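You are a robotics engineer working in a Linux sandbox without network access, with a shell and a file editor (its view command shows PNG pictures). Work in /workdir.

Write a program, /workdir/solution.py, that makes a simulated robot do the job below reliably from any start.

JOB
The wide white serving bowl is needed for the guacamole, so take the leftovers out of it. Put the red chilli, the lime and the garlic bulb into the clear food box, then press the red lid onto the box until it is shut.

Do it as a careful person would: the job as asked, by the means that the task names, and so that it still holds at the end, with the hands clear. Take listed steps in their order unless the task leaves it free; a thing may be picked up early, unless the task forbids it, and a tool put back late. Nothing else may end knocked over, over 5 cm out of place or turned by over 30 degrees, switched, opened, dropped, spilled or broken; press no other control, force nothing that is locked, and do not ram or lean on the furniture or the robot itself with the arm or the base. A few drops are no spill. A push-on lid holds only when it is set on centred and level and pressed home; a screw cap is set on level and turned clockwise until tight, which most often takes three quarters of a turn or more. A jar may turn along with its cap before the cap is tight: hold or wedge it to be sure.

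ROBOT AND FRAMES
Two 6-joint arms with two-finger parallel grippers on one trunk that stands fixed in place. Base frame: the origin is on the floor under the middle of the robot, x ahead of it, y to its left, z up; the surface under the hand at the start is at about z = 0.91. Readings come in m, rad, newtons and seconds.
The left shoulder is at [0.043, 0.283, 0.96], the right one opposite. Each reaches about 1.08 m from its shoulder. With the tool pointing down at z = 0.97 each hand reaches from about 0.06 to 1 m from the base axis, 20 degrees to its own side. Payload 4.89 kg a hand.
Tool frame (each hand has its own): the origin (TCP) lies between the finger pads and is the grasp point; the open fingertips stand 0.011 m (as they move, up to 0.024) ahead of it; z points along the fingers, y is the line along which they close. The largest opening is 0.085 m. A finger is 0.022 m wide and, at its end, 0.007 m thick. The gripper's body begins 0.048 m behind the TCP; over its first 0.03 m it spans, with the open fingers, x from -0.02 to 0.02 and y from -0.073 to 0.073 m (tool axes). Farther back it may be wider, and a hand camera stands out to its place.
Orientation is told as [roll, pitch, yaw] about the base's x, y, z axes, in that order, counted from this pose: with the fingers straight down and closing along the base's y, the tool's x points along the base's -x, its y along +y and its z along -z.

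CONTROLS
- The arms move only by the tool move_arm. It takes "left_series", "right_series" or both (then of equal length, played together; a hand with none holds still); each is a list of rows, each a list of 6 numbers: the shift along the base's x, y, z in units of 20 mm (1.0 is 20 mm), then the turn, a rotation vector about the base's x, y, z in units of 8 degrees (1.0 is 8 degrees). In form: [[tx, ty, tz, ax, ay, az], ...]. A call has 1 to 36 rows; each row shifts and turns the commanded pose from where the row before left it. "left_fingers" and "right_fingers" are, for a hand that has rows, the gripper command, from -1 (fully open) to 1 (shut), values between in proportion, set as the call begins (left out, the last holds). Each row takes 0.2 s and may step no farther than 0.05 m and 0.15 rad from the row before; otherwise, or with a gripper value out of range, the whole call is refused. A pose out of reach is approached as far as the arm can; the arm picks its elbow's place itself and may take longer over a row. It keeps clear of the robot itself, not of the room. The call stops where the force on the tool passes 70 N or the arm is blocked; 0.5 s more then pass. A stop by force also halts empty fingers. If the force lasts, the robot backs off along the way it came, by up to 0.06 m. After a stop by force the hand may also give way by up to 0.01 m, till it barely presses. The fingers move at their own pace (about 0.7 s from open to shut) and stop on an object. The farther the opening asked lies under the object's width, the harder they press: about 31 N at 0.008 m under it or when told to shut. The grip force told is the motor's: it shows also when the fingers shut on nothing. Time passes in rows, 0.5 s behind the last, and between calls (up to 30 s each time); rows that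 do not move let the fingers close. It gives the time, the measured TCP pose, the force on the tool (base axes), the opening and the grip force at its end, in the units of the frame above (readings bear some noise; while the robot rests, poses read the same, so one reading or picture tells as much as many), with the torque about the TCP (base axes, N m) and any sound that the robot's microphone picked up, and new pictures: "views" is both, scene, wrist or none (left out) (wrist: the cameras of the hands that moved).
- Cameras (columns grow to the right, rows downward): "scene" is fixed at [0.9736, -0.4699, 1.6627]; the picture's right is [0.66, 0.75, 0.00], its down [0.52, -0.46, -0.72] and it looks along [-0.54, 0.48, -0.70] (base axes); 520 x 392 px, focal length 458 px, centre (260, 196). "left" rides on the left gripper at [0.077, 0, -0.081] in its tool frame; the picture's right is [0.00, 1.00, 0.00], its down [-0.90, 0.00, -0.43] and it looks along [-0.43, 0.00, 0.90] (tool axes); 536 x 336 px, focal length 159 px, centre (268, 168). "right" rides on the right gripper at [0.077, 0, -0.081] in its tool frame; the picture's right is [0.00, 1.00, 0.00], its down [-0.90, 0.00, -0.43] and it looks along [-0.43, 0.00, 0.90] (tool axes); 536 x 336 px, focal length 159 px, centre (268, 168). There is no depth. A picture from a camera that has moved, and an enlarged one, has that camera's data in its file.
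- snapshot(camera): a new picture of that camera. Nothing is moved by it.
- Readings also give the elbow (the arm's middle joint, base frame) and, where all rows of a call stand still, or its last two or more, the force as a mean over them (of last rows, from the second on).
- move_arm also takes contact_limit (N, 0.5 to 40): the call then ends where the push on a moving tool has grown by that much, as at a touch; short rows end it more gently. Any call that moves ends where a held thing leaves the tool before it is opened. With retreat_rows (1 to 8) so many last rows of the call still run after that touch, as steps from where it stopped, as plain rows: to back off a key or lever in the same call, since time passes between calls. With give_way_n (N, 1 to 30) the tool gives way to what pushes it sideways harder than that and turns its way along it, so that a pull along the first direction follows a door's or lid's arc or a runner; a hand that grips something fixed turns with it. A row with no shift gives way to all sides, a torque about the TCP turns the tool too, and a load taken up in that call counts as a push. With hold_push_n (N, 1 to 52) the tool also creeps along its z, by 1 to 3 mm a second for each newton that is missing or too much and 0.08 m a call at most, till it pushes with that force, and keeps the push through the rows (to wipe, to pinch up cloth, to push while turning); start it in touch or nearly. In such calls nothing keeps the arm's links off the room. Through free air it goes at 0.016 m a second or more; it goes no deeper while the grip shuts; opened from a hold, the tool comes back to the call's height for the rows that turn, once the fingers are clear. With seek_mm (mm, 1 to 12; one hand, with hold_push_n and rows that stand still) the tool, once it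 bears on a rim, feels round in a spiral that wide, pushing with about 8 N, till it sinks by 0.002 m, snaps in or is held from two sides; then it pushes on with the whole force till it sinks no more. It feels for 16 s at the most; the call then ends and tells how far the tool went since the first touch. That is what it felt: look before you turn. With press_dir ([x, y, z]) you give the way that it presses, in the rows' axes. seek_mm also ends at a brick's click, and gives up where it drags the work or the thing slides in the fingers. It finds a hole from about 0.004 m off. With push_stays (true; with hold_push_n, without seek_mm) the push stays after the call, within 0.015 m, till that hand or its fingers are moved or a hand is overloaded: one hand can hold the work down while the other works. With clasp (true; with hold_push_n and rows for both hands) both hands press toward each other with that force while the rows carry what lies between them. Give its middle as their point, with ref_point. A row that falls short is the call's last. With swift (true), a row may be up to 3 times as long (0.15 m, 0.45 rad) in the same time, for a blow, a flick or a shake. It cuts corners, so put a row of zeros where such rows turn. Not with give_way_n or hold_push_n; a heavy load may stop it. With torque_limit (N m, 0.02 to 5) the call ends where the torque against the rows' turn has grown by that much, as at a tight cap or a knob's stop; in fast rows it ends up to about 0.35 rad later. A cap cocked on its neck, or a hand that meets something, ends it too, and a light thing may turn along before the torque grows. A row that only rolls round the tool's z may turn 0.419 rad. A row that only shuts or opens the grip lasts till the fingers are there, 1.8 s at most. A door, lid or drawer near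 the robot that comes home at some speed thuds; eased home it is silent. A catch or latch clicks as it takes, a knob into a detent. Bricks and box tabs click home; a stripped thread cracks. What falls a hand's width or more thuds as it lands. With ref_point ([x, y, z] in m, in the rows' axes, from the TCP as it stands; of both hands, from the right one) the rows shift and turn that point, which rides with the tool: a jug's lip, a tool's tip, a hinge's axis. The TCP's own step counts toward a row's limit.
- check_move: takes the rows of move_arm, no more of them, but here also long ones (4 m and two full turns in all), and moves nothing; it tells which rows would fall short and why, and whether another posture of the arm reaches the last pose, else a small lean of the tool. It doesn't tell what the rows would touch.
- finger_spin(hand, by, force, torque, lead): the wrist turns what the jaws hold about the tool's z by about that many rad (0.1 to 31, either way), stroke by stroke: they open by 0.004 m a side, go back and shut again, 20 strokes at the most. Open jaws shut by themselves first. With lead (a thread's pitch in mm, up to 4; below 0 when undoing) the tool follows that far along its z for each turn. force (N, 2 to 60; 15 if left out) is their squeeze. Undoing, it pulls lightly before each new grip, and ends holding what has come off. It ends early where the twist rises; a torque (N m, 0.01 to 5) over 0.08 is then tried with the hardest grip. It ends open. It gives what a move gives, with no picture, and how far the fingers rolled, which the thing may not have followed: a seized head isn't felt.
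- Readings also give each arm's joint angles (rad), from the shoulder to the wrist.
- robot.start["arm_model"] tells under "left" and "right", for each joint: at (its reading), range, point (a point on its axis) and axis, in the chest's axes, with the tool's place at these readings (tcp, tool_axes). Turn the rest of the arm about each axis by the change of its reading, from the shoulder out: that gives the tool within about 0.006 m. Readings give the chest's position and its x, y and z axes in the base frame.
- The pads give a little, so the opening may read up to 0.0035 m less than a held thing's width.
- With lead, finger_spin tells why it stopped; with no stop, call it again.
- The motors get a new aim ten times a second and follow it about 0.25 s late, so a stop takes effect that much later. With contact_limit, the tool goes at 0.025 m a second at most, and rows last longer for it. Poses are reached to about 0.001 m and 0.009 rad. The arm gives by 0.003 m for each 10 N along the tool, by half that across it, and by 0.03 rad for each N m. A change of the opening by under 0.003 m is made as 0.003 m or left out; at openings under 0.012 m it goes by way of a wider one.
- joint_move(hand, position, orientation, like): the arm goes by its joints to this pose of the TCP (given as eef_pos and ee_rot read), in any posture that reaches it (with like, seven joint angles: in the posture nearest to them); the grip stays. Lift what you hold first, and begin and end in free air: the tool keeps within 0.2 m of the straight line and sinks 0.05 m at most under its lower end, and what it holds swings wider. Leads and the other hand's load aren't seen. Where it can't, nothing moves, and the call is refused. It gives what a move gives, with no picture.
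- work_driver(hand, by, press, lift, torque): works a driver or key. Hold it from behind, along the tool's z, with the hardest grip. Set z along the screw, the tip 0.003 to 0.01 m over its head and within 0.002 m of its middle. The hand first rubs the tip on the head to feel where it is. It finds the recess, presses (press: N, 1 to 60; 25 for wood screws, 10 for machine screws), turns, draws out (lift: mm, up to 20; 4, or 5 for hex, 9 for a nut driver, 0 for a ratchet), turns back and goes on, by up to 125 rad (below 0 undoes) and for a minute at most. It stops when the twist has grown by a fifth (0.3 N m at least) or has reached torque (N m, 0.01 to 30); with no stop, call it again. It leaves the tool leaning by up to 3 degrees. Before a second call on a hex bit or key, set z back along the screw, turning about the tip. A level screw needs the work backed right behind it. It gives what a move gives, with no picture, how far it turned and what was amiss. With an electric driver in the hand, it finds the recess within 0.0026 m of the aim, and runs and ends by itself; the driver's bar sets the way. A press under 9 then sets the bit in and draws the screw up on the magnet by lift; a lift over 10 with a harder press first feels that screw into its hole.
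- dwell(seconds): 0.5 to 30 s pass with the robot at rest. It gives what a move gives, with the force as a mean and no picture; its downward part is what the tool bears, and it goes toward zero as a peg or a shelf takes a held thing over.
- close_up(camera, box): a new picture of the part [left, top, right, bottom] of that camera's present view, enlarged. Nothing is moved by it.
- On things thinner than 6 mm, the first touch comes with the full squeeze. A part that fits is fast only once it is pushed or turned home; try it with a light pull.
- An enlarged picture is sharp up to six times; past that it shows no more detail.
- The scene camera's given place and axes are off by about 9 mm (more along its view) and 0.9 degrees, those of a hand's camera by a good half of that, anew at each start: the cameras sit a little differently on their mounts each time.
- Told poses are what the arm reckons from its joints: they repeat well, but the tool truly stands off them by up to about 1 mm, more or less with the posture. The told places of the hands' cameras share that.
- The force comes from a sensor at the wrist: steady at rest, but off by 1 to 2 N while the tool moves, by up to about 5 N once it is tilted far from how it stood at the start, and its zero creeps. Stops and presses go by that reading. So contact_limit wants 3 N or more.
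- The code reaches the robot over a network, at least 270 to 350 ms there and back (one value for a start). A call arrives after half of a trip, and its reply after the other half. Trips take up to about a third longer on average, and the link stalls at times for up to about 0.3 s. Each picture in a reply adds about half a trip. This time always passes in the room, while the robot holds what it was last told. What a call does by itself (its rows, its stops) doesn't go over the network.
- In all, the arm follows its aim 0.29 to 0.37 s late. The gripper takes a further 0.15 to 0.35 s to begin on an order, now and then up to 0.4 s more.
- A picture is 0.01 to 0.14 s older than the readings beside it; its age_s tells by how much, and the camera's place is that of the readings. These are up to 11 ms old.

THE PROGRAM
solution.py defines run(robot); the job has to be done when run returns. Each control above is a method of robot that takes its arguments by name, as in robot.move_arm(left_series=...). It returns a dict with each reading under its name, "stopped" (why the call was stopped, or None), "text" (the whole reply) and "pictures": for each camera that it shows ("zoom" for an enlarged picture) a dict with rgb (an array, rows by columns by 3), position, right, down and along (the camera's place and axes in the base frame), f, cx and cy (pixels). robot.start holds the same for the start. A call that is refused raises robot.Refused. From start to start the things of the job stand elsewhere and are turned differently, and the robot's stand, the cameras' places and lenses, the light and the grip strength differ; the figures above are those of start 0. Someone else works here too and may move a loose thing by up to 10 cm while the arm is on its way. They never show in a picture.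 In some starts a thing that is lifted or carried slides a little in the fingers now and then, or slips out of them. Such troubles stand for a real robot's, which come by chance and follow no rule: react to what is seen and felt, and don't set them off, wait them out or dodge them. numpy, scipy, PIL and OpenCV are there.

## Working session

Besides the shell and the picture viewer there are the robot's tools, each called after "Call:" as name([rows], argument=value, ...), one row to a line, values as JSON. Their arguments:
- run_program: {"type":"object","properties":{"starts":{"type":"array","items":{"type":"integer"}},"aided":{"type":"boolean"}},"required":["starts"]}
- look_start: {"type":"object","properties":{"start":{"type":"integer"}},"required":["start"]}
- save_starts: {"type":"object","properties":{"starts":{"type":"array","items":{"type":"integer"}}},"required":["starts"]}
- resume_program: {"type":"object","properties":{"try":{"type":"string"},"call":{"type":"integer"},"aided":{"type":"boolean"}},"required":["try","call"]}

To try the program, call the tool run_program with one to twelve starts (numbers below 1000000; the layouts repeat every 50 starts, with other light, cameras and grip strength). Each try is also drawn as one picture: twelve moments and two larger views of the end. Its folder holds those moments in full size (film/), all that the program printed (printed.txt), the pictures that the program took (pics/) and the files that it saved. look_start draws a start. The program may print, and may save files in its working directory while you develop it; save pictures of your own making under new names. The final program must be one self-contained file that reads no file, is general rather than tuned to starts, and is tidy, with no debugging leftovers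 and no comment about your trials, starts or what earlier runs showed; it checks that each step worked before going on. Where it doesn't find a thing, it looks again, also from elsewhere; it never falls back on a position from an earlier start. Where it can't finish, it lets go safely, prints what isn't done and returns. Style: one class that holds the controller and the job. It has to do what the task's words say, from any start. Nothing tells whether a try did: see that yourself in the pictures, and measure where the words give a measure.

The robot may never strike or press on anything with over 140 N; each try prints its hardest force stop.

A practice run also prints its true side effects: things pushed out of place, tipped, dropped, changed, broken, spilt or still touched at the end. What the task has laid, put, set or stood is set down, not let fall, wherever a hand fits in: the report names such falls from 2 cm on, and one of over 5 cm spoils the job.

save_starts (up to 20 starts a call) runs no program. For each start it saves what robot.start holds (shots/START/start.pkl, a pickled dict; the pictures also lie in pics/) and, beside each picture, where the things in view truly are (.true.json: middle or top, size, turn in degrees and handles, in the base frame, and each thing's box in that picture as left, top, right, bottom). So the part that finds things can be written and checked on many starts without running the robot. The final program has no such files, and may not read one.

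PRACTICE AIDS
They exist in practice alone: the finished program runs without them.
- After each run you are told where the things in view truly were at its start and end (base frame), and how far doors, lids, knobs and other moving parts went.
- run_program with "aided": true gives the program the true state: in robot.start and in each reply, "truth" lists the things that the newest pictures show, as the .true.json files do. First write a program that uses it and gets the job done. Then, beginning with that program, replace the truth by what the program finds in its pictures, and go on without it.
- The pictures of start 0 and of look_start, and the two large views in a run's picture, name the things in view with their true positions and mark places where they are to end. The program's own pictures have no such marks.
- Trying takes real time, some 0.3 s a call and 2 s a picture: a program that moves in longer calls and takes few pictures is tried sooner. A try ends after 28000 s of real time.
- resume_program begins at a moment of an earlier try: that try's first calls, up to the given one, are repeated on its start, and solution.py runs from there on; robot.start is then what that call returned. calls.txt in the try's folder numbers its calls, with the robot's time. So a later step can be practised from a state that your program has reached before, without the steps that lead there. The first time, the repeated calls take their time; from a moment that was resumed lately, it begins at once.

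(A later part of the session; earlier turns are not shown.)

```bash
cd /workdir && wc -l main.py && cat main.py
```

```text
679 main.py
"""Moves a chilli, a lime and a garlic bulb from a bowl into a clear box and presses its lid on.

Lengths are in metres and angles in radians; places are in the robot's base frame.
"""
from itertools import combinations, product
from types import SimpleNamespace as Record

import cv2
import numpy as np
from scipy.optimize import least_squares
from scipy.spatial.transform import Rotation

UP = np.array([0.0, 0.0, 1.0])
COUNTER = 0.91
WORK_AREA = (0.30, 1.00, -0.62, 0.58)

# The robot.
SIDE = {"left": 1, "right": -1}
TOOL_DOWN = np.diag([-1.0, 1.0, -1.0])
ROW_SHIFT, ROW_TURN, MAX_ROWS = 0.02, np.radians(8), 36
ARM_SPAN, WRIST_ASIDE, WRIST_LINK, TOOL_LENGTH = 0.803, 0.134, 0.1, 0.242
MAX_OPENING = 0.085
TIP_AHEAD = ([0, 0.017, 0.034, 0.051, 0.068, 0.085], [0.0246, 0.0249, 0.0237, 0.0212, 0.0176, 0.0119])
FINGER_THICKNESS = ([0, 0.003, 0.007, 0.03, 0.046, 0.062], [0.0075, 0.0075, 0.013, 0.018, 0.031, 0.037])
CAMERA_ON_TOOL = np.array([0.077, 0.0, -0.081])

# Things with a rounded rectangle for an outline: its half length, half width and corner radius,
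# the height of the thing's origin, and the (inset, height) of the edges that form its silhouette.
SHAPES = {
    "box": Record(outline=(0.081, 0.045, 0.025), z=COUNTER + 0.058, levels=[(0, 0)]),
    "bowl": Record(outline=(0.124, 0.124, 0.124), z=COUNTER + 0.099, levels=[(0, 0)]),
    "lid": Record(outline=(0.0848, 0.0488, 0.030), z=COUNTER, levels=[(0, 0), (0, 0.013), (0.001, 0.0155), (0.003, 0.017)]),
}
# The inside of each vessel from floor to rim, as (distance outward from its outline, height).
INSIDES = {
    "box": np.array([(-0.045, 0.004), (-0.013, 0.004), (-0.0058, 0.061)]) + (0, COUNTER),
    "bowl": np.array([(-0.124, 0.0077), (-0.072, 0.0077), (-0.066, 0.01), (-0.056, 0.017), (-0.046, 0.028),
                      (-0.026, 0.053), (-0.016, 0.068), (-0.003, 0.1)]) + (0, COUNTER),
}
BOX_FLOOR, BOX_RIM, BOWL_RIM = INSIDES["box"][0, 1], INSIDES["box"][-1, 1], INSIDES["bowl"][-1, 1]
LID_PANEL, LID_GRIP, LID_RIM_WIDTH = 0.013, 0.0432, 0.012
LID_SHUT = BOX_RIM - 0.010

# Each food is a chain of balls along its axis: (place on the axis, radius). The chilli's stem is at the high end.
FOODS = {
    "chilli": np.column_stack([np.arange(-0.056, 0.061, 0.004), np.interp(
        np.arange(-0.056, 0.061, 0.004), [-0.056, -0.02, 0, 0.02, 0.038, 0.048], [0.0025, 0.0065, 0.0087, 0.009, 0.008, 0.002])]),
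    "lime": np.array([(-0.008, 0.0208), (-0.004, 0.0228), (0, 0.0235), (0.004, 0.0228), (0.008, 0.0208)]),
    "garlic bulb": np.array([(0, 0.026)]),
}
CHILLI_RED_END = 0.03
FOOD_PIXEL = 0.0007


class LeftoverPacker:
    """Controller, perception and job."""

    def __init__(self, robot):
        self.robot = robot
        self.reading = robot.start
        self.heard = ""
        self.aim = {hand: self.pose(hand) for hand in SIDE}
        chest = np.array(robot.start["chest position"])
        self.base = {hand: chest + robot.start["arm_model"][hand]["point"][0] for hand in SIDE}
        self.mount = {camera: np.zeros(6) for camera in SIDE}
        self.camera_axes = {hand: self.pose(hand)[1].T @ self.view(hand, robot.start["pictures"][hand]).axes for hand in SIDE}
        self.tone = {}
        self.things = {}
        self.foods = {}
        self.held = None

    # ------------------------------------------------------------------ geometry

    @staticmethod
    def turn(vector):
        return Rotation.from_rotvec(vector).as_matrix()

    @staticmethod
    def turn_between(start, end):
        return Rotation.from_matrix(end @ start.T).as_rotvec()

    @staticmethod
    def unit(vectors):
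        return vectors / np.maximum(np.linalg.norm(vectors, axis=-1, keepdims=True), 1e-9)

    @staticmethod
    def heading(vector):
        return np.arctan2(vector[1], vector[0])

    def attitude(self, yaw, tilt=(0, 0, 0)):
        """Tool axes: fingers down, turned by yaw, then leaned by a level rotation vector."""
        return self.turn(np.array(tilt, float)) @ self.turn(yaw * UP) @ TOOL_DOWN

    def yaw_and_tilt(self, hand, position, axes):
        """The inverse of attitude, with the yaw counted within the range of the last joint."""
        tilt = self.unit(np.cross(UP, -axes[:, 2])) * np.arccos(np.clip(-axes[2, 2], -1, 1))
        yaw = self.heading((self.turn(-tilt) @ axes @ TOOL_DOWN)[:, 0])
        middle = self.middle_yaw(hand, position)
        return middle + (yaw - middle + np.pi) % (2 * np.pi) - np.pi, tilt

    def middle_yaw(self, hand, position):
        """The direction in which the arm points when its wrist is over this place."""
        out = position - self.base[hand]
        return self.heading(out) + SIDE[hand] * np.arcsin(min(1, WRIST_ASIDE / np.hypot(out[0], out[1])))

    def reaches(self, hand, position, axes):
        wrist = position - TOOL_LENGTH * axes[:, 2]
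        middle = self.middle_yaw(hand, wrist)
        aside = np.array([-np.sin(middle), np.cos(middle), 0])
        forearm_end = wrist + SIDE[hand] * WRIST_ASIDE * aside - WRIST_LINK * self.unit(np.cross(axes[:, 2], aside))
        span = np.linalg.norm(forearm_end - self.base[hand])
        return 0.2 < span < ARM_SPAN and axes[:2, 0] @ [np.cos(middle), np.sin(middle)] < 0.85

    def leaning_pose(self, hand, point, yaw, offset=np.zeros(3)):
        """The most upright pose in reach that puts the tool point `offset` at `point`."""
        middle = self.middle_yaw(hand, point)
        for lean in np.radians(np.arange(0, 41, 4)):
            axes = self.attitude(yaw, lean * np.array([np.sin(middle), -np.cos(middle), 0]))
            if self.reaches(hand, point - axes @ offset, axes):
                break
        return point - axes @ offset, axes

    @staticmethod
    def outline(half_length, half_width, radius, spacing=0.003):
        """Points round a rounded rectangle and their outward normals."""
        points, normals = [], []
        core = np.array([half_length, half_width]) - radius
        corners = core * [(1, 1), (-1, 1), (-1, -1), (1, -1), (1, 1)]
        for k in range(4):
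            count = round(radius * np.pi / 2 / spacing)
            for angle in (k + (np.arange(count) + 0.5) / count) * np.pi / 2:
                normals.append((np.cos(angle), np.sin(angle), 0))
                points.append((*corners[k], 0))
            count = round(np.linalg.norm(corners[k + 1] - corners[k]) / spacing)
            for step in range(count):
                normals.append((-np.sin(k * np.pi / 2), np.cos(k * np.pi / 2), 0))
                points.append((*(corners[k] + (corners[k + 1] - corners[k]) * (step + 0.5) / count), 0))
        return np.array(points) + radius * np.array(normals), np.array(normals)

    def outward(self, name, points):
        """How far points lie outside a thing's outline, seen from above."""
        half_length, half_width, radius = SHAPES[name].outline
        thing = self.things[name]
        over = np.abs(((points - thing.position) @ thing.axes)[..., :2]) - (half_length - radius, half_width - radius)
        return np.linalg.norm(np.maximum(over, 0), axis=-1) + np.minimum(over.max(-1), 0) - radius

    def vessel_at(self, point):
        return next((name for name in INSIDES if name in self.things and self.outward(name, point) < -0.006), None)

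    def resting_height(self, name, point):
        """The height of a food's middle when it lies at this place."""
        radius, vessel = FOODS[name][:, 1].max(), self.vessel_at(point)
        if vessel != "bowl":
            return radius + (BOX_FLOOR if vessel else COUNTER)
        across = np.linspace(-radius, radius, 21)
        return (np.interp(self.outward("bowl", point) + across, *INSIDES["bowl"].T) + np.sqrt(np.maximum(radius ** 2 - across ** 2, 0))).max()

    @staticmethod
    def balls(name, centre, axis):
        return centre + FOODS[name][:, :1] * axis, FOODS[name][:, 1]

    @staticmethod
    def tip_ahead(opening):
        return np.interp(opening, *TIP_AHEAD)

    def hand_points(self, opening):
        """Points on the surface of the fingers, their links, the gripper's body and the camera, in the tool frame."""
        tip, points = self.tip_ahead(opening), []
        for side, x in product((-1, 1), (-1, 0, 1)):
            for back in np.arange(0, 0.063, 0.005):
                points.append((x * 0.009, side * (opening / 2 + np.interp(back, *FINGER_THICKNESS)), tip - back))
            for back, out, half in ((0, 0, 0.011), (0, 0.007, 0.011), (0.015, 0.007, 0.011), (0.03, 0.007, 0.011),
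                                    (0.042, 0.012, 0.0195), (0.056, 0.012, 0.0195)):
                points.append((x * half, side * (opening / 2 + out), tip - back))
            points += [(x * 0.01, side * 0.069, -0.07), (x * 0.037, side * 0.025, -0.08)]
            points.append(CAMERA_ON_TOOL + (x * 0.024, side * 0.024, 0.012))
        return np.array(points)

    def clearance(self, points, vessel, ignore=None):
        """Distance of points from the counter, the vessels and the foods; the work is done inside `vessel`."""
        height = points[..., 2]
        gap = height - COUNTER
        for name, profile in INSIDES.items():
            outward = self.outward(name, points)
            if name == vessel:
                along = self.unit(np.diff(profile, axis=0))
                free = ((height[..., None] - profile[:-1, 1]) * along[:, 0] - (outward[..., None] - profile[:-1, 0]) * along[:, 1]).min(-1)
            else:
                free = outward
            gap = np.minimum(gap, np.maximum(free, height - profile[-1, 1]))
        return np.minimum(gap, self.food_clearance(points, ignore))

    def food_clearance(self, points, ignore):
        gap = np.full(points.shape[:-1], np.inf)
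        for name, food in self.foods.items():
            if name != ignore:
                centres, radii = self.balls(name, food.centre, food.axis)
                for centre, radius in zip(centres[::2], radii[::2]):
                    gap = np.minimum(gap, np.linalg.norm(points - centre, axis=-1) - radius)
        return gap

    # ------------------------------------------------------------------ motion

    def pose(self, hand):
        axes = Rotation.from_euler("xyz", self.reading[hand + "_ee_rot"]).as_matrix() @ TOOL_DOWN
        return np.array(self.reading[hand + "_eef_pos"]), axes

    def opening(self, hand):
        return self.reading[hand + "_width"]

    def path(self, hand, goals, step):
        """Poses, one for each row, from the commanded pose through the goals."""
        poses = [self.aim[hand]]
        for position, axes in goals:
            start = poses[-1][0]
            yaw0, tilt0 = self.yaw_and_tilt(hand, *poses[-1])
            yaw1, tilt1 = self.yaw_and_tilt(hand, position, axes)
            angle = abs(yaw1 - yaw0) + np.linalg.norm(tilt1 - tilt0)
            count = int(max(np.linalg.norm(position - start) / step, angle / 0.14)) + 1
            for part in np.arange(1, count + 1) / count:
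                poses.append((start + part * (position - start), self.attitude(yaw0 + part * (yaw1 - yaw0), tilt0 + part * (tilt1 - tilt0))))
        return poses

    def play(self, paths, **options):
        """Runs the hands along their paths together; tells whether they came to the end."""
        length = max(len(poses) for poses in paths.values())
        paths = {hand: poses + poses[-1:] * (length - len(poses)) for hand, poses in paths.items()}
        for first in range(0, length - 1, MAX_ROWS):
            parts = {hand: poses[first:first + MAX_ROWS + 1] for hand, poses in paths.items()}
            series = {hand + "_series": [[*((b[0] - a[0]) / ROW_SHIFT).tolist(), *(self.turn_between(a[1], b[1]) / ROW_TURN).tolist()]
                                         for a, b in zip(poses, poses[1:])] for hand, poses in parts.items()}
            self.reading = self.robot.move_arm(**series, **options)
            self.heard += " ".join(line for line in self.reading["text"].splitlines() if line.startswith("heard"))
            arrived = [self.follow_aim(hand, poses) for hand, poses in parts.items()]
            if self.reading["stopped"] or not all(arrived):
                return False
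        return True

    def follow_aim(self, hand, poses):
        """Keeps track of the commanded pose, which after a stop lies as far along the path as the tool got."""
        position, axes = self.pose(hand)
        aim = poses[-1]
        if self.reading["stopped"]:
            k = min(range(len(poses) - 1), key=lambda k: np.linalg.norm(poses[k][0] + poses[k + 1][0] - 2 * position))
            way = self.unit(poses[k + 1][0] - poses[k][0])
            aim = (poses[k][0] + way * (way @ (position - poses[k][0])), poses[k + 1][1])
        near = np.linalg.norm(aim[0] - position) < 0.004 and np.linalg.norm(self.turn_between(aim[1], axes)) < 0.025
        self.aim[hand] = aim if near else (position, axes)
        return near

    def move(self, hand, *goals, step=0.04, opening=None, touch=None):
        """Moves through the goals; with `touch` it ends at a contact of that force."""
        options = {} if touch is None else {"contact_limit": touch}
        if opening is not None:
            options[hand + "_fingers"] = float(np.clip(1 - 2 * opening / MAX_OPENING, -1, 1))
        return self.play({hand: self.path(hand, goals, step)}, **options)

    def shift(self, hand, offset, **options):
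        return self.move(hand, (self.aim[hand][0] + offset, self.aim[hand][1]), **options)

    def set_fingers(self, hand, opening):
        self.move(hand, self.aim[hand], self.aim[hand], opening=opening)

    def settle(self, hand, position, axes):
        """Goes to a pose and trims away what the measured pose is off."""
        self.move(hand, (position, axes), step=0.015)
        for _ in range(3):
            now = self.pose(hand)
            if np.linalg.norm(now[0] - position) + 0.08 * np.linalg.norm(self.turn_between(now[1], axes)) < 0.0008:
                break
            self.aim[hand] = ((now[0] + position) / 2, self.turn(self.turn_between(now[1], axes) / 2) @ now[1])
            self.move(hand, (position, axes))

    def travel(self, hand, position, axes, height=BOWL_RIM + 0.045, **options):
        """Goes to a pose by a way on which the TCP keeps at least at `height`."""
        self.make_room(hand, position)
        goals = []
        if np.linalg.norm((position - self.aim[hand][0])[:2]) > 0.03 or np.linalg.norm(self.turn_between(axes, self.aim[hand][1])) > 0.3:
            for place, turned in (self.aim[hand], (position, axes)):
                raised = np.append(place[:2], max(place[2], height))
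                upright = self.reaches(hand, raised, turned)
                goals.append((raised, turned) if upright else self.leaning_pose(hand, raised, self.yaw_and_tilt(hand, place, turned)[0]))
        return self.move(hand, *goals, (position, axes), **options)

    def parking(self, hand):
        return np.array([0.42, SIDE[hand] * 0.56, COUNTER + 0.28]), self.attitude(0)

    def park(self, hand):
< truncated lines 291-442 >
...ones((3, 3)))

    def search(self, name, views, area, height=None):
        """The place and turn within `area` where the thing's outline best meets the edges in the views."""
        spacing, shape = 0.003, SHAPES[name]
        points, normals = self.outline(*shape.outline)
        half = int(np.abs(points).max() * 1.15 / spacing) + 1
        height = shape.z if height is None else height
        grid = self.grid(np.array(area) + half * spacing * np.array([-1, 1, -1, 1]), spacing, height + shape.levels[-1][1] / 2)
        field, count = 0, 0
        for view in views:
            image, usable = (self.sample(layer, self.project(view, grid)) for layer in self.contrast(name, view))
            usable = cv2.erode((usable > 0.99).astype(np.float32), np.ones((3, 3)))
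            slope = np.stack(np.gradient(cv2.GaussianBlur(image, (0, 0), 0.8)), -1)
            field = field + slope / np.sqrt((slope ** 2).sum(-1, keepdims=True) + 0.012 ** 2) * usable[..., None]
            count = count + usable
        field /= np.maximum(count, max(1, len(views) / 3))[..., None]
        best = Record(score=-1)
        for yaw in np.radians([0] if name == "bowl" else np.arange(0, 180, 4)):
            axes = self.turn(yaw * UP)
            kernel = np.zeros((2 * half + 1, 2 * half + 1, 2), np.float32)
            np.add.at(kernel, tuple(np.round((points @ axes.T)[:, :2].T / spacing).astype(int) + half), (normals @ axes.T)[:, :2] / len(points))
            scores = sum(cv2.filter2D(field[..., k], -1, kernel[..., k]) for k in (0, 1))[half:-half, half:-half]
            i, j = np.unravel_index(scores.argmax(), scores.shape)
            if scores[i, j] > best.score:
                best = Record(score=scores[i, j], position=np.append(grid[i + half, j + half, :2], height), axes=axes)
        return best

    def trace_edges(self, name, view, layers, position, axes, reach):
        """Looks for the thing's edge across its expected silhouette."""
        points, normals = self.outline(*SHAPES[name].outline)
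        levels = np.stack([points - inset * normals + height * UP for inset, height in SHAPES[name].levels])
        sights = self.unit(levels @ axes.T + position - view.origin)
        outward, tangent = normals @ axes.T, np.cross(UP, normals) @ axes.T
        across = np.cross(tangent, sights[0])
        across *= np.sign((across * outward).sum(-1, keepdims=True))
        model = levels[(sights * across).sum(-1).argmax(0), np.arange(len(points))]
        world = model @ axes.T + position
        pixels = self.project(view, world)
        along = self.project(view, world + 0.001 * tangent) - pixels
        normal = self.unit(along[:, ::-1] * (1, -1))
        normal *= np.sign((normal * (self.project(view, world + 0.001 * across) - pixels)).sum(-1, keepdims=True))
        scale = np.linalg.norm(world - view.origin, axis=1) / view.f
        width = round(2 * max(1.5, 0.0007 / np.median(scale)))
        span = int(2 * max(reach / np.median(scale), 2)) + width
        steps = np.arange(-span, span + 1) / 2
        lines = pixels[:, None] + steps[:, None] * normal[:, None]
        profile = np.mean([self.sample(layers[0], lines + k * along[:, None]) for k in np.linspace(-1, 1, 5)], 0)
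        usable = cv2.erode((self.sample(layers[1], lines) > 0.99).astype(np.uint8), np.ones((1, 2 * width + 1))) > 0
        usable[:, :width] = usable[:, -width:] = False
        rise = np.where(usable, cv2.filter2D(profile, -1, np.sign(np.arange(-width, width + 1.0))[None] / width), -1)
        peak = np.clip(rise.argmax(1), 1, len(steps) - 2)
        before, top, after = (rise[np.arange(len(points)), peak + k] for k in (-1, 0, 1))
        found = (top > 0.045) & (before > -1) & (after > -1)
        offset = steps[peak] + (after - before) / np.maximum(2 * top - before - after, 1e-6) / 4
        return Record(view=view, model=model[found], pixels=(pixels + offset[:, None] * normal)[found], normal=normal[found],
                      scale=scale[found], facing=normals[found], in_sight=usable[:, span].sum())

    def fit_outline(self, name, views, start, free=(0, 1, 5), stiffness=0.02):
        """Refines a pose on the silhouette, in the `free` ones of its three shifts and three turns."""
        layers = [self.contrast(name, view) for view in views]
        free, change = list(free), np.zeros(len(free))

        def moved(values):
            full = np.zeros(6)
            full[free] = values
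            return start.position + full[:3], self.turn(full[3:]) @ start.axes

        def misfit(values):
            position, axes = moved(values)
            gaps = [((edge.pixels - self.project(edge.view, edge.model @ axes.T + position)) * edge.normal).sum(-1) * edge.scale for edge in edges]
            return np.concatenate([*gaps, values * stiffness])

        for reach in (0.008, 0.005, 0.003, 0.0015):
            edges = [self.trace_edges(name, view, layer, *moved(change), reach) for view, layer in zip(views, layers)]
            result = least_squares(misfit, change, loss="cauchy", f_scale=reach / 5, x_scale=0.01)
            change = result.x
        facing = np.vstack([edge.facing for edge in edges])[abs(result.fun[:-len(free)]) < (0.002 if name == "bowl" else 0.001), :2]
        share = len(facing) / max(1, sum(edge.in_sight for edge in edges))
        position, axes = moved(change)
        return Record(position=position, axes=axes, sure=share > 0.55 and len(facing) > 50 and np.linalg.eigvalsh(facing.T @ facing)[0] > 10)

    def measure(self, name, view, radius=0.05):
        """Updates a thing's pose if the view shows it within `radius` of where it was."""
        x, y, _ = self.things[name].position
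        found = self.fit_outline(name, [view], self.search(name, [view], (x - radius, x + radius, y - radius, y + radius)))
        if found.sure:
            self.update(name, found)
        return found.sure

    def update(self, name, found):
        """Notes a new pose, with the same end ahead as before; what lies in a vessel goes with it."""
        old = self.things.get(name)
        if old is not None:
            if old.axes[:, 0] @ found.axes[:, 0] < 0:
                found.axes = found.axes @ self.turn(np.pi * UP)
            for food in self.foods.values():
                if self.vessel_at(food.centre) == name:
                    food.centre = found.position + found.axes @ old.axes.T @ (food.centre - old.position)
                    food.axis = found.axes @ old.axes.T @ food.axis
        self.things[name] = found

    def survey(self, hands):
        """Yields views of the whole counter from one place after another."""
        for x, y in ((0.55, 0.0), (0.55, 0.27), (0.55, -0.27), (0.72, 0.2), (0.72, -0.2), (0.42, 0.15), (0.42, -0.15), (0.6, 0.48), (0.6, -0.48)):
            hand = "left" if y >= 0 else "right"
            if hand not in hands:
                hand = hands[0]
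                if SIDE[hand] * y < -0.3:
                    continue
            self.look_down(hand, np.array([x, y]), COUNTER + 0.32, yaw=0)
            yield self.view(hand, self.snapshot(hand))

    def locate(self, name, hand, hands=tuple(SIDE)):
        """Measures a thing from above, looking round for it if it is not where it was; gives the view."""
        others = self.survey(hands)
        while True:
            for _ in range(2 if name in self.things else 0):
                self.look_down(hand, self.things[name].position, max(SHAPES[name].z + 0.18, BOWL_RIM + 0.13))
                view = self.close_up(hand, self.things[name].position, SHAPES[name].outline[0] + 0.02)
                if self.measure(name, view):
                    return view
                if not self.relocate(name, self.view(hand, self.snapshot(hand))):
                    break
            if not any(self.relocate(name, view) for view in others):
                raise RuntimeError(f"the {name} was not found")

    def relocate(self, name, view):
        found = self.search(name, [view], WORK_AREA)
        found = self.fit_outline(name, [view], found) if found.score > 0.3 else Record(sure=False)
        if found.sure:
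            self.update(name, found)
        return found.sure

    # ------------------------------------------------------------------ finding the foods

    def facing_view(self, view, point, radius):
        """The view redrawn as if aimed straight at a point, at a fixed scale there."""
        along = self.unit(point - view.origin)
        right = self.unit(np.cross(view.axes[:, 1], along))
        half = int(radius / FOOD_PIXEL)
        aimed = Record(camera=view.camera, origin=view.origin, axes=np.column_stack([right, np.cross(along, right), along]),
                       f=np.linalg.norm(point - view.origin) / FOOD_PIXEL, centre=np.array([half, half], float))
        pixels = np.stack(np.meshgrid(*[np.arange(2 * half) + 0.5] * 2), -1)
        aimed.rgb = self.sample(view.rgb, self.project(view, view.origin + self.rays(aimed, pixels)))
        return aimed

    def food_blobs(self, name, view):
        """Patches that have the food's colour, and a mask of what may hide a part of them."""
        tone = self.tone[view.camera]
        red, yellow, bright = self.colours(view.rgb, 1.0)
        masks = {"chilli": red > tone.red + 0.5, "lime": (red < tone.red - 0.17) & (yellow > tone.yellow + 0.2)}
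        hiding = bright < tone.bright - 1.5
        for other, mask in masks.items():
            hiding = (hiding & ~mask) if other == name else (hiding | mask)
        if name not in masks:
            return self.garlic_blobs(view, hiding | (red < tone.red - 0.2) | (bright < tone.bright - 1.0)), hiding
        mask = cv2.morphologyEx(masks[name].astype(np.uint8), cv2.MORPH_OPEN, np.ones((3, 3)))
        blobs = []
        for contour in cv2.findContours(mask, cv2.RETR_EXTERNAL, cv2.CHAIN_APPROX_NONE)[0]:
            if 0.0004 < cv2.contourArea(contour) * FOOD_PIXEL ** 2 < 0.0045:
                blobs.append(contour[:, 0])
        return blobs, hiding

    def garlic_blobs(self, view, hiding):
        """Round patches that are pinker than what surrounds them."""
        red, yellow, _ = self.colours(view.rgb, 1.5)
        usable = cv2.erode((~hiding).astype(np.float32), np.ones((7, 7)))
        pink = cv2.GaussianBlur((red - 0.25 * yellow) * usable, (0, 0), 1.5) / (cv2.GaussianBlur(usable, (0, 0), 1.5) + 1e-4)
        radius = FOODS["garlic bulb"][0, 1] / FOOD_PIXEL
        span = np.arange(-int(1.45 * radius), int(1.45 * radius) + 1)
        distance = np.hypot(*np.meshgrid(span, span)) / radius
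        means = []
        for zone, least in ((distance < 0.85, 0.5), ((distance > 1.12) & (distance < 1.45), 0.25)):
            kernel = zone / zone.sum()
            share = cv2.filter2D(usable, -1, kernel, borderType=cv2.BORDER_CONSTANT)
            means.append(np.where(share > least, cv2.filter2D(pink * usable, -1, kernel, borderType=cv2.BORDER_CONSTANT) / (share + 1e-6), np.nan))
        score = np.nan_to_num(means[0] - means[1]) * (means[0] < np.nanmedian(means[1]) + 0.16 if np.isfinite(means[1]).any() else 0)
        rows, columns = np.indices(score.shape)
        blobs = []
        while score.max() > 0.012 and len(blobs) < 4:
            i, j = np.unravel_index(score.argmax(), score.shape)
            distance = np.hypot(rows - i, columns - j) / radius
            mask = (pink > (means[0][i, j] + means[1][i, j]) / 2) & (usable > 0) & (distance < 1.4)
            mask = cv2.morphologyEx(mask.astype(np.uint8), cv2.MORPH_OPEN, cv2.getStructuringElement(cv2.MORPH_ELLIPSE, (9, 9)))
            contours = cv2.findContours(mask, cv2.RETR_EXTERNAL, cv2.CHAIN_APPROX_NONE)[0]
            blobs += [contour[:, 0] for contour in sorted(contours, key=cv2.contourArea)[-1:]]
            score[distance < 1.2] = 0
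        return blobs

    def fit_food(self, name, sights, start, expected=None):
        """Fits the food's chain of balls to rays that graze it. It is taken to rest on what is under it, or to be near `expected`."""
        chain = FOODS[name][FOODS[name][:, 0] <= CHILLI_RED_END]
        origins = np.vstack([np.broadcast_to(origin, rays.shape) for origin, rays in sights])
        rays = np.vstack([rays for _, rays in sights])

        def placed(values):
            return values[:3], self.unit(start.axis + values[3] * self.unit(np.cross(UP, start.axis)) + values[4] * UP)

        def gaps(values):
            centre, axis = placed(values)
            offsets = centre + chain[:, :1] * axis - origins[:, None]
            return (np.linalg.norm(np.cross(offsets, rays[:, None]), axis=-1) - chain[:, 1]).min(1)

        def misfit(values):
            centre, axis = placed(values)
            if expected is None:
                prior = [centre[2] - self.resting_height(name, centre), 0.015 * axis[2], 1e-4 * values[3]]
            else:
                prior = [*(0.6 * (centre - expected.centre)), *(0.01 * (axis - expected.axis))]
            distances = gaps(values)
            return np.append(np.sign(distances) * 0.0015 * np.sqrt(np.log1p((distances / 0.0015) ** 2)), 1.2 * np.array(prior))

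        values = least_squares(misfit, np.append(start.centre, [0, 0]), x_scale=[0.01, 0.01, 0.01, 0.3, 0.3], max_nfev=40).x
        centre, axis = placed(values)
        distances = abs(gaps(values))
        return Record(centre=centre, axis=axis, sights=sights, share=np.mean(distances < 0.0022), error=np.minimum(distances, 0.004).mean())

    def spot(self, name, view, point, radius, expected=None):
        """The food's pose if the view shows it within `radius` of a point, else None."""
        view = self.facing_view(view, point, radius + FOODS[name][-1].sum() + 0.02)
        blobs, hiding = self.food_blobs(name, view)
        hiding = cv2.dilate(hiding.astype(np.uint8), np.ones((11, 11))) > 0
        found = []
        for blob in blobs:
            free = blob[~hiding[blob[:, 1], blob[:, 0]]]
            if len(free) < max(70, 0.3 * len(blob)):
                continue
            rays = self.rays(view, free[np.linspace(0, len(free) - 1, 70).astype(int)] + 0.5)
            if expected is None:
                flat = self.on_plane(view, blob + 0.5, point[2])
                flat = self.on_plane(view, blob + 0.5, self.resting_height(name, flat.mean(0)))
                axis = np.linalg.svd(flat - flat.mean(0), full_matrices=False)[2][0]
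                starts = [Record(centre=flat.mean(0) + 0.01 * axis * way, axis=axis * way) for way in (1, -1)] if name == "chilli" else [Record(centre=flat.mean(0), axis=axis)]
            else:
                starts = [expected]
            found += [self.fit_food(name, [(view.origin, rays)], start, expected) for start in starts]
        found = [food for food in found if food.share > 0.6 and np.linalg.norm((food.centre - point)[:2]) < radius
                 and (expected is not None or -0.008 < food.centre[2] - self.resting_height(name, food.centre) < 0.05)]
        return min(found, key=lambda food: food.error, default=None)
```

```bash
cd /workdir && cat dev/t5.py && cat dev/base.py && ls dev runs | head -100
```

```text
from vis import *
import importlib.util
sp=importlib.util.spec_from_file_location('main','/workdir/main.py'); m=importlib.util.module_from_spec(sp); sp.loader.exec_module(m)
from types import SimpleNamespace as Record
np.set_printoptions(suppress=True,linewidth=200)
for s in S:
  D=load(s); st=pickle.load(open(f'/workdir/shots/{s}/start.pkl','rb')); P=m.LeftoverPacker(Record(start=st)); T=D['box1']['truth']
  ok=[P.calibrate(h,[D[f'{k}_{h}'] for k in ['start','cal0','cal1','cal2']]) for h in m.SIDE]
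  vs=[P.view(h,D[f'{k}_{h}']) for k in ['start','cal0','cal1','cal2'] for h in m.SIDE]
  o=f'{s} {all(ok)} {np.round(list(vars(P.tone["left"]).values()),2)}'
  for n,tn in (('box','food box'),('bowl','serving bowl'),('lid','lid')):
    f=P.search(n,vs,m.WORK_AREA); g=P.fit_outline(n,vs,f); P.things[n]=g
    tc=T[tn]['centre'] if tn in T else np.array(T['chilli']['centre'])-0.004
    o+=f' {n} {f.score:.2f} {g.sure} {np.round((g.position-tc)[:2]*1000,1)}'
  print(o); o='    '
  for n in m.FOODS:
    for k in ('bowl0z','bowl1z'):
      f=P.spot(n,P.view('left',D[k]),np.r_[P.things['bowl'].position[:2],0.935],0.1)
      o+=f' {n[0]} None' if f is None else f' {n[0]} {np.round((f.centre-T[n]["centre"])*1000).astype(int)} {np.degrees(P.heading(f.axis)):.0f} {f.share:.2f}'
  print(o)
import numpy as np, cv2, pickle
from scipy.spatial.transform import Rotation as Rot
R0=np.diag([-1.,1.,-1.])
def ori(yaw=0,pitch=0,roll=0):
    return Rot.from_euler('xyz',[roll,pitch,yaw]).as_matrix()@R0
class B:
    def __init__(s,robot):
        s.r=robot; s.last=robot.start; s.n=0; s.truth={}
        s.note(robot.start)
    def note(s,r):
        if 'left_eef_pos' in r: s.last=r
        t=r.get('truth')
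        if t:
            if isinstance(t,dict) and 'things' in t: t=t['things']
            if isinstance(t,dict):
                for v in t.values():
                    for x in (v['things'] if isinstance(v,dict) else v): s.truth[x['name']]=x
            else:
                for x in t: s.truth[x['name']]=x
        return r
    def pos(s,h): return np.array(s.last[h+'_eef_pos'])
    def rot(s,h): return Rot.from_euler('xyz',s.last[h+'_ee_rot']).as_matrix()@R0
    def rows(s,h,p,R=None,step=0.04,turn=0.14,n=None):
        d=np.array(p)-s.pos(h); w=np.zeros(3) if R is None else Rot.from_matrix(R@s.rot(h).T).as_rotvec()
        k=max(1,int(np.ceil(np.linalg.norm(d)/step)),int(np.ceil(np.linalg.norm(w)/turn)),n or 1)
        return [list(d/k/0.02)+list(w/k/np.radians(8))]*k
    def go(s,h,p,R=None,step=0.04,f=None,**kw):
        rows=s.rows(h,p,R,step)
        if f is not None: kw[h+'_fingers']=f
        r=s.note(s.r.move_arm(**{h+'_series':rows},**kw))
        print('go',h,np.round(p,4),'->',r[h+'_eef_pos'],r[h+'_ee_rot'],'F',r[h+'_contact_force'],'w',r[h+'_width'],r['stopped'],'t',r['t'])
        return r
    def grip(s,h,f,n=3):
        r=s.note(s.r.move_arm(**{h+'_series':[[0]*6]*n,h+'_fingers':f}))
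        print('grip',h,f,r[h+'_width'],r[h+'_finger_force'],r[h+'_contact_force'],r['t'])
        return r
    def snap(s,c):
        r=s.note(s.r.snapshot(camera=c)); return r['pictures'][c]
    def zoom(s,c,box):
        r=s.note(s.r.close_up(camera=c,box=[float(b) for b in box])); return r['pictures']['zoom']
    def proj(s,p,X):
        d=np.array(X)-p['position']; z=d@p['along']
        return np.stack([p['cx']+p['f']*(d@p['right'])/z,p['cy']+p['f']*(d@p['down'])/z],-1)
    def zoomat(s,c,p,X,half):
        u=s.proj(p,X); H,W=p['rgb'].shape[:2]
        hw=half; hh=half*H/W
        u0=np.clip(u[0],hw,W-hw); v0=np.clip(u[1],hh,H-hh)
        return s.zoom(c,[u0-hw,v0-hh,u0+hw,v0+hh])
    def tr(s,name,cam='scene'):
        s.snap(cam); t=s.truth[name]; print('   TRUE',name,t['centre'],t['yaw'],t['tilt'],t['foot_top_z']); return np.array(t['centre']),np.radians(t['yaw'])
    def down(s,h,dist,lim=3,step=0.0015,**kw):
        n=int(np.ceil(dist/step))
        r=s.note(s.r.move_arm(**{h+'_series':[[0,0,-dist/n/0.02,0,0,0]]*min(n,36)},contact_limit=lim,**kw))
        print('   DOWN',r[h+'_eef_pos'],r[h+'_contact_force'],r[h+'_wrist_torque'],str(r['stopped'])[:70],[l for l in r['text'].split('\n') if 'sound' in l or 'hear' in l])
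        return r
def fw(w): return 1-2*w/0.085
def both(b,pl,Rl,pr,Rr,**kw):
    n=max(len(b.rows('left',pl,Rl,0.045)),len(b.rows('right',pr,Rr,0.045)))
    r=b.note(b.r.move_arm(left_series=b.rows('left',pl,Rl,1,1,n),right_series=b.rows('right',pr,Rr,1,1,n),**kw))
    print('both',r['left_eef_pos'],r['left_ee_rot'],r['right_eef_pos'],r['right_ee_rot'],r['stopped'],r['t'])
    return r
def camover(c,z,yaw,pitch=0):
    R=ori(yaw=yaw,pitch=pitch); p=np.array([c[0],c[1],z])-R@np.array([0.077,0,-0.081]); return p,R
dev:
M.pkl
base.py
t1.py
t2.py
t3.py
t4.py
t5.py
vis.py

runs:
004_start0
005_start0
006_start0
007_start0
007_start1
007_start10
007_start13
007_start2
007_start21
007_start3
007_start35
007_start40
007_start7
007_start8
007_start9
008_start0
```

```bash
cd /workdir && sed -n 286,446p main.py
```

```text
        return np.array([0.42, SIDE[hand] * 0.56, COUNTER + 0.28]), self.attitude(0)

    def park(self, hand):
        position, axes = self.aim[hand]
        if np.linalg.norm(position - self.parking(hand)[0]) > 0.02:
            raised = np.append(position[:2], max(position[2], BOWL_RIM + 0.06))
            self.move(hand, self.leaning_pose(hand, raised, self.yaw_and_tilt(hand, position, axes)[0]), self.parking(hand), step=0.045)

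    def make_room(self, hand, position):
        """Parks the other hand if it stands near where this one is going."""
        other = "left" if hand == "right" else "right"
        if SIDE[other] * (self.aim[other][0][1] - position[1]) < 0.45:
            self.park(other)

    def handiest(self, point, preferred):
        """The preferred hand, unless only the other one can work upright at this place."""
        upright = [hand for hand in SIDE if self.reaches(hand, point, self.attitude(self.middle_yaw(hand, point)))]
        if preferred in upright:
            return preferred
        return upright[0] if upright else min(SIDE, key=lambda hand: np.linalg.norm(point - self.base[hand]))

    # ------------------------------------------------------------------ cameras

    def view(self, camera, picture, mount=None):
        """A picture with its camera's pose, corrected for the error of the mount."""
        mount = self.mount[camera] if mount is None else mount
        axes = Rotation.from_matrix(np.column_stack([picture["right"], picture["down"], picture["along"]])).as_matrix()
        return Record(camera=camera, rgb=picture["rgb"], f=picture["f"], centre=np.array([picture["cx"], picture["cy"]]),
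                      origin=picture["position"] + axes @ mount[:3], axes=axes @ self.turn(mount[3:]))

    @staticmethod
    def project(view, points):
        local = (points - view.origin) @ view.axes
        return view.centre + view.f * local[..., :2] / np.maximum(local[..., 2:], 1e-3)

    def rays(self, view, pixels):
        flat = (pixels - view.centre) / view.f
        return self.unit(np.concatenate([flat, np.ones_like(flat[..., :1])], -1) @ view.axes.T)

    def on_plane(self, view, pixels, height):
        rays = self.rays(view, pixels)
        return view.origin + rays * (height - view.origin[2]) / rays[..., 2:]

    @staticmethod
    def sample(image, pixels):
        pixels = (pixels - 0.5).astype(np.float32)
        return cv2.remap(image, pixels[..., 0], pixels[..., 1], cv2.INTER_LINEAR)

    @staticmethod
    def grid(area, spacing, height):
        x, y = np.meshgrid(np.arange(*area[:2], spacing), np.arange(*area[2:], spacing), indexing="ij")
        return np.stack([x, y, np.full_like(x, height)], -1)

    @staticmethod
    def colours(rgb, blur):
        """Redness, yellowness and brightness as logarithms, which shade leaves the first two of unchanged."""
        logs = np.log(cv2.GaussianBlur(rgb.astype(np.float32), (0, 0), blur) + 6)
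        return logs[..., 0] - logs[..., 1], logs[..., :2].mean(-1) - logs[..., 2], logs.mean(-1)

    def snapshot(self, hand):
        return self.robot.snapshot(camera=hand)["pictures"][hand]

    def close_up(self, hand, point, radius):
        """An enlarged view of what lies within `radius` of a point."""
        whole = self.robot.start["pictures"][hand]
        size = np.array(whole["rgb"].shape[1::-1])
        position, axes = self.pose(hand)
        camera = Record(origin=position + axes @ CAMERA_ON_TOOL, axes=axes @ self.camera_axes[hand], f=whole["f"], centre=size / 2)
        pixels = self.project(camera, point + self.outline(radius, radius, radius, 0.02)[0])
        low, high = np.clip(pixels.min(0), 0, size), np.clip(pixels.max(0), 0, size)
        half = size / 2 * np.clip(((high - low) / size).max(), 1 / 6, 1)
        middle = np.clip((low + high) / 2, half, size - half)
        if half[0] > 0.42 * size[0]:
            return self.view(hand, self.snapshot(hand))
        reply = self.robot.close_up(camera=hand, box=[*(middle - half).tolist(), *(middle + half).tolist()])
        return self.view(hand, reply["pictures"]["zoom"])

    def look_down(self, hand, point, height, yaw=None, **options):
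        """Brings the hand's camera over a point, by the least turn and lean that the arm's reach allows."""
        point = np.append(point[:2], height)
        now = self.yaw_and_tilt(hand, *self.aim[hand])[0]
        middle = self.middle_yaw(hand, point)
        yaws = [np.clip(now, middle - 2.3, middle + 2.3) if yaw is None else yaw, *(middle + np.linspace(-2.3, 2.3, 11))]
        poses = [self.leaning_pose(hand, point, choice, CAMERA_ON_TOOL) for choice in yaws]
        costs = [abs(choice - yaws[0]) + 8 * np.arccos(min(1, -axes[2, 2])) for choice, (_, axes) in zip(yaws, poses)]
        return self.travel(hand, *poses[int(np.argmin(costs))], **options)

    def counter_texture(self, view, grid):
        """The fine pattern of the bare counter, seen from straight above, and where it is to be seen."""
        rgb = self.sample(view.rgb.astype(np.float32), self.project(view, grid))
        red, yellow, bright = self.colours(rgb, 1.5)
        tone = self.tone[view.camera]
        bare = (abs(red - tone.red) < 0.09) & (abs(yellow - tone.yellow) < 0.19) & (bright > tone.bright - 0.55)
        bare = cv2.erode(bare.astype(np.float32), np.ones((7, 7)))
        grey = np.log(rgb + 6).mean(-1)
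        level = cv2.GaussianBlur(grey * bare, (0, 0), 4) / (cv2.GaussianBlur(bare, (0, 0), 4) + 1e-4)
        return np.clip(cv2.GaussianBlur(grey, (0, 0), 0.8) - level, -0.08, 0.08) * bare, bare

    @staticmethod
    def match_patches(first, second, reach, half=14):
        """Rows of (cell in the first texture, matching cell in the second), to a fraction of a cell."""
        covered, edge, pairs = cv2.blur(first[1] * second[1], (2 * half + 1,) * 2), half + reach, []
        for i, j in product(*(range(edge, size - edge, half) for size in covered.shape)):
            if covered[i, j] < 0.9:
                continue
            fit = cv2.matchTemplate(second[0][i - edge:i + edge + 1, j - edge:j + edge + 1],
                                    first[0][i - half:i + half + 1, j - half:j + half + 1], cv2.TM_CCOEFF_NORMED)
            a, b = np.unravel_index(fit.argmax(), fit.shape)
            if fit[a, b] < 0.55 or not (0 < a < 2 * reach and 0 < b < 2 * reach):
                continue
            before, after = fit[[a - 1, a], [b, b - 1]], fit[[a + 1, a], [b, b + 1]]
            bend = 2 * fit[a, b] - before - after
            if bend.min() > 0.03:
                pairs.append([(i, j), (i + a - reach, j + b - reach) + (after - before) / bend / 2])
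        return np.array(pairs).reshape(-1, 2, 2)

    def calibrate(self, hand, pictures):
        """Finds how the camera sits on its mount, so that the counter's pattern coincides in all pictures."""
        x, y, _ = np.mean([picture["position"] for picture in pictures], 0)
        spacing = 0.0015
        grid = self.grid((x - 0.25, x + 0.4, y - 0.35, y + 0.35), spacing, COUNTER)
        views = [self.view(hand, picture) for picture in pictures]
        red, yellow, bright = self.colours(np.vstack([self.sample(view.rgb, self.project(view, grid)) for view in views]), 1.5)
        beige = (bright > 3.9) & (yellow > np.percentile(yellow[bright > 3.9], 60) - 0.15) & (red < 0.4)
        self.tone[hand] = Record(red=np.median(red[beige]), yellow=np.median(yellow[beige]), bright=np.median(bright[beige]))
        for reach, scale in ((15, 0.001), (4, 0.0004), (3, 0.0003)):
            views = [self.view(hand, picture) for picture in pictures]
            textures = [self.counter_texture(view, grid) for view in views]
            links = []
            for a, b in combinations(range(len(views)), 2):
                points = grid[0, 0] + np.pad(self.match_patches(textures[a], textures[b], reach) * spacing, ((0, 0), (0, 0), (0, 1)))
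                links.append((a, self.project(views[a], points[:, 0]), b, self.project(views[b], points[:, 1])))

            def misfit(mount):
                seen = [self.view(hand, picture, mount) for picture in pictures]
                gaps = [self.on_plane(seen[a], at_a, COUNTER) - self.on_plane(seen[b], at_b, COUNTER) for a, at_a, b, at_b in links]
                return np.append(np.vstack(gaps)[:, :2], 0.02 * mount)

            for loss in ("soft_l1", "cauchy"):
                result = least_squares(misfit, self.mount[hand], loss=loss, f_scale=scale, x_scale=0.01)
                self.mount[hand] = result.x
        return len(result.fun) > 400 and np.median(abs(result.fun)) < 0.0006

    # ------------------------------------------------------------------ finding the box, the bowl and the lid

    def contrast(self, name, view):
        """An image that rises where one leaves the thing, and where that image can be trusted."""
        red, yellow, bright = self.colours(view.rgb, 0.7)
        tone = self.tone[view.camera]
        if name == "lid":
            rgb = cv2.GaussianBlur(view.rgb.astype(np.float32), (0, 0), 0.6)
            image, usable = (rgb[..., 1] - rgb[..., 0]) / (rgb.sum(-1) + 15) * 0.8, rgb.max(-1) > 0.3 * np.exp(tone.bright)
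        else:
            image, usable = yellow, (bright > tone.bright - 1.1) & (red < tone.red + 0.42) & (red > tone.red - 0.25)
        return image, cv2.erode(usable.astype(np.float32), np.ones((3, 3)))

    def search(self, name, views, area, height=None):
        """The place and turn within `area` where the thing's outline best meets the edges in the views."""
        spacing, shape = 0.003, SHAPES[name]
        points, normals = self.outline(*shape.outline)
        half = int(np.abs(points).max() * 1.15 / spacing) + 1
```

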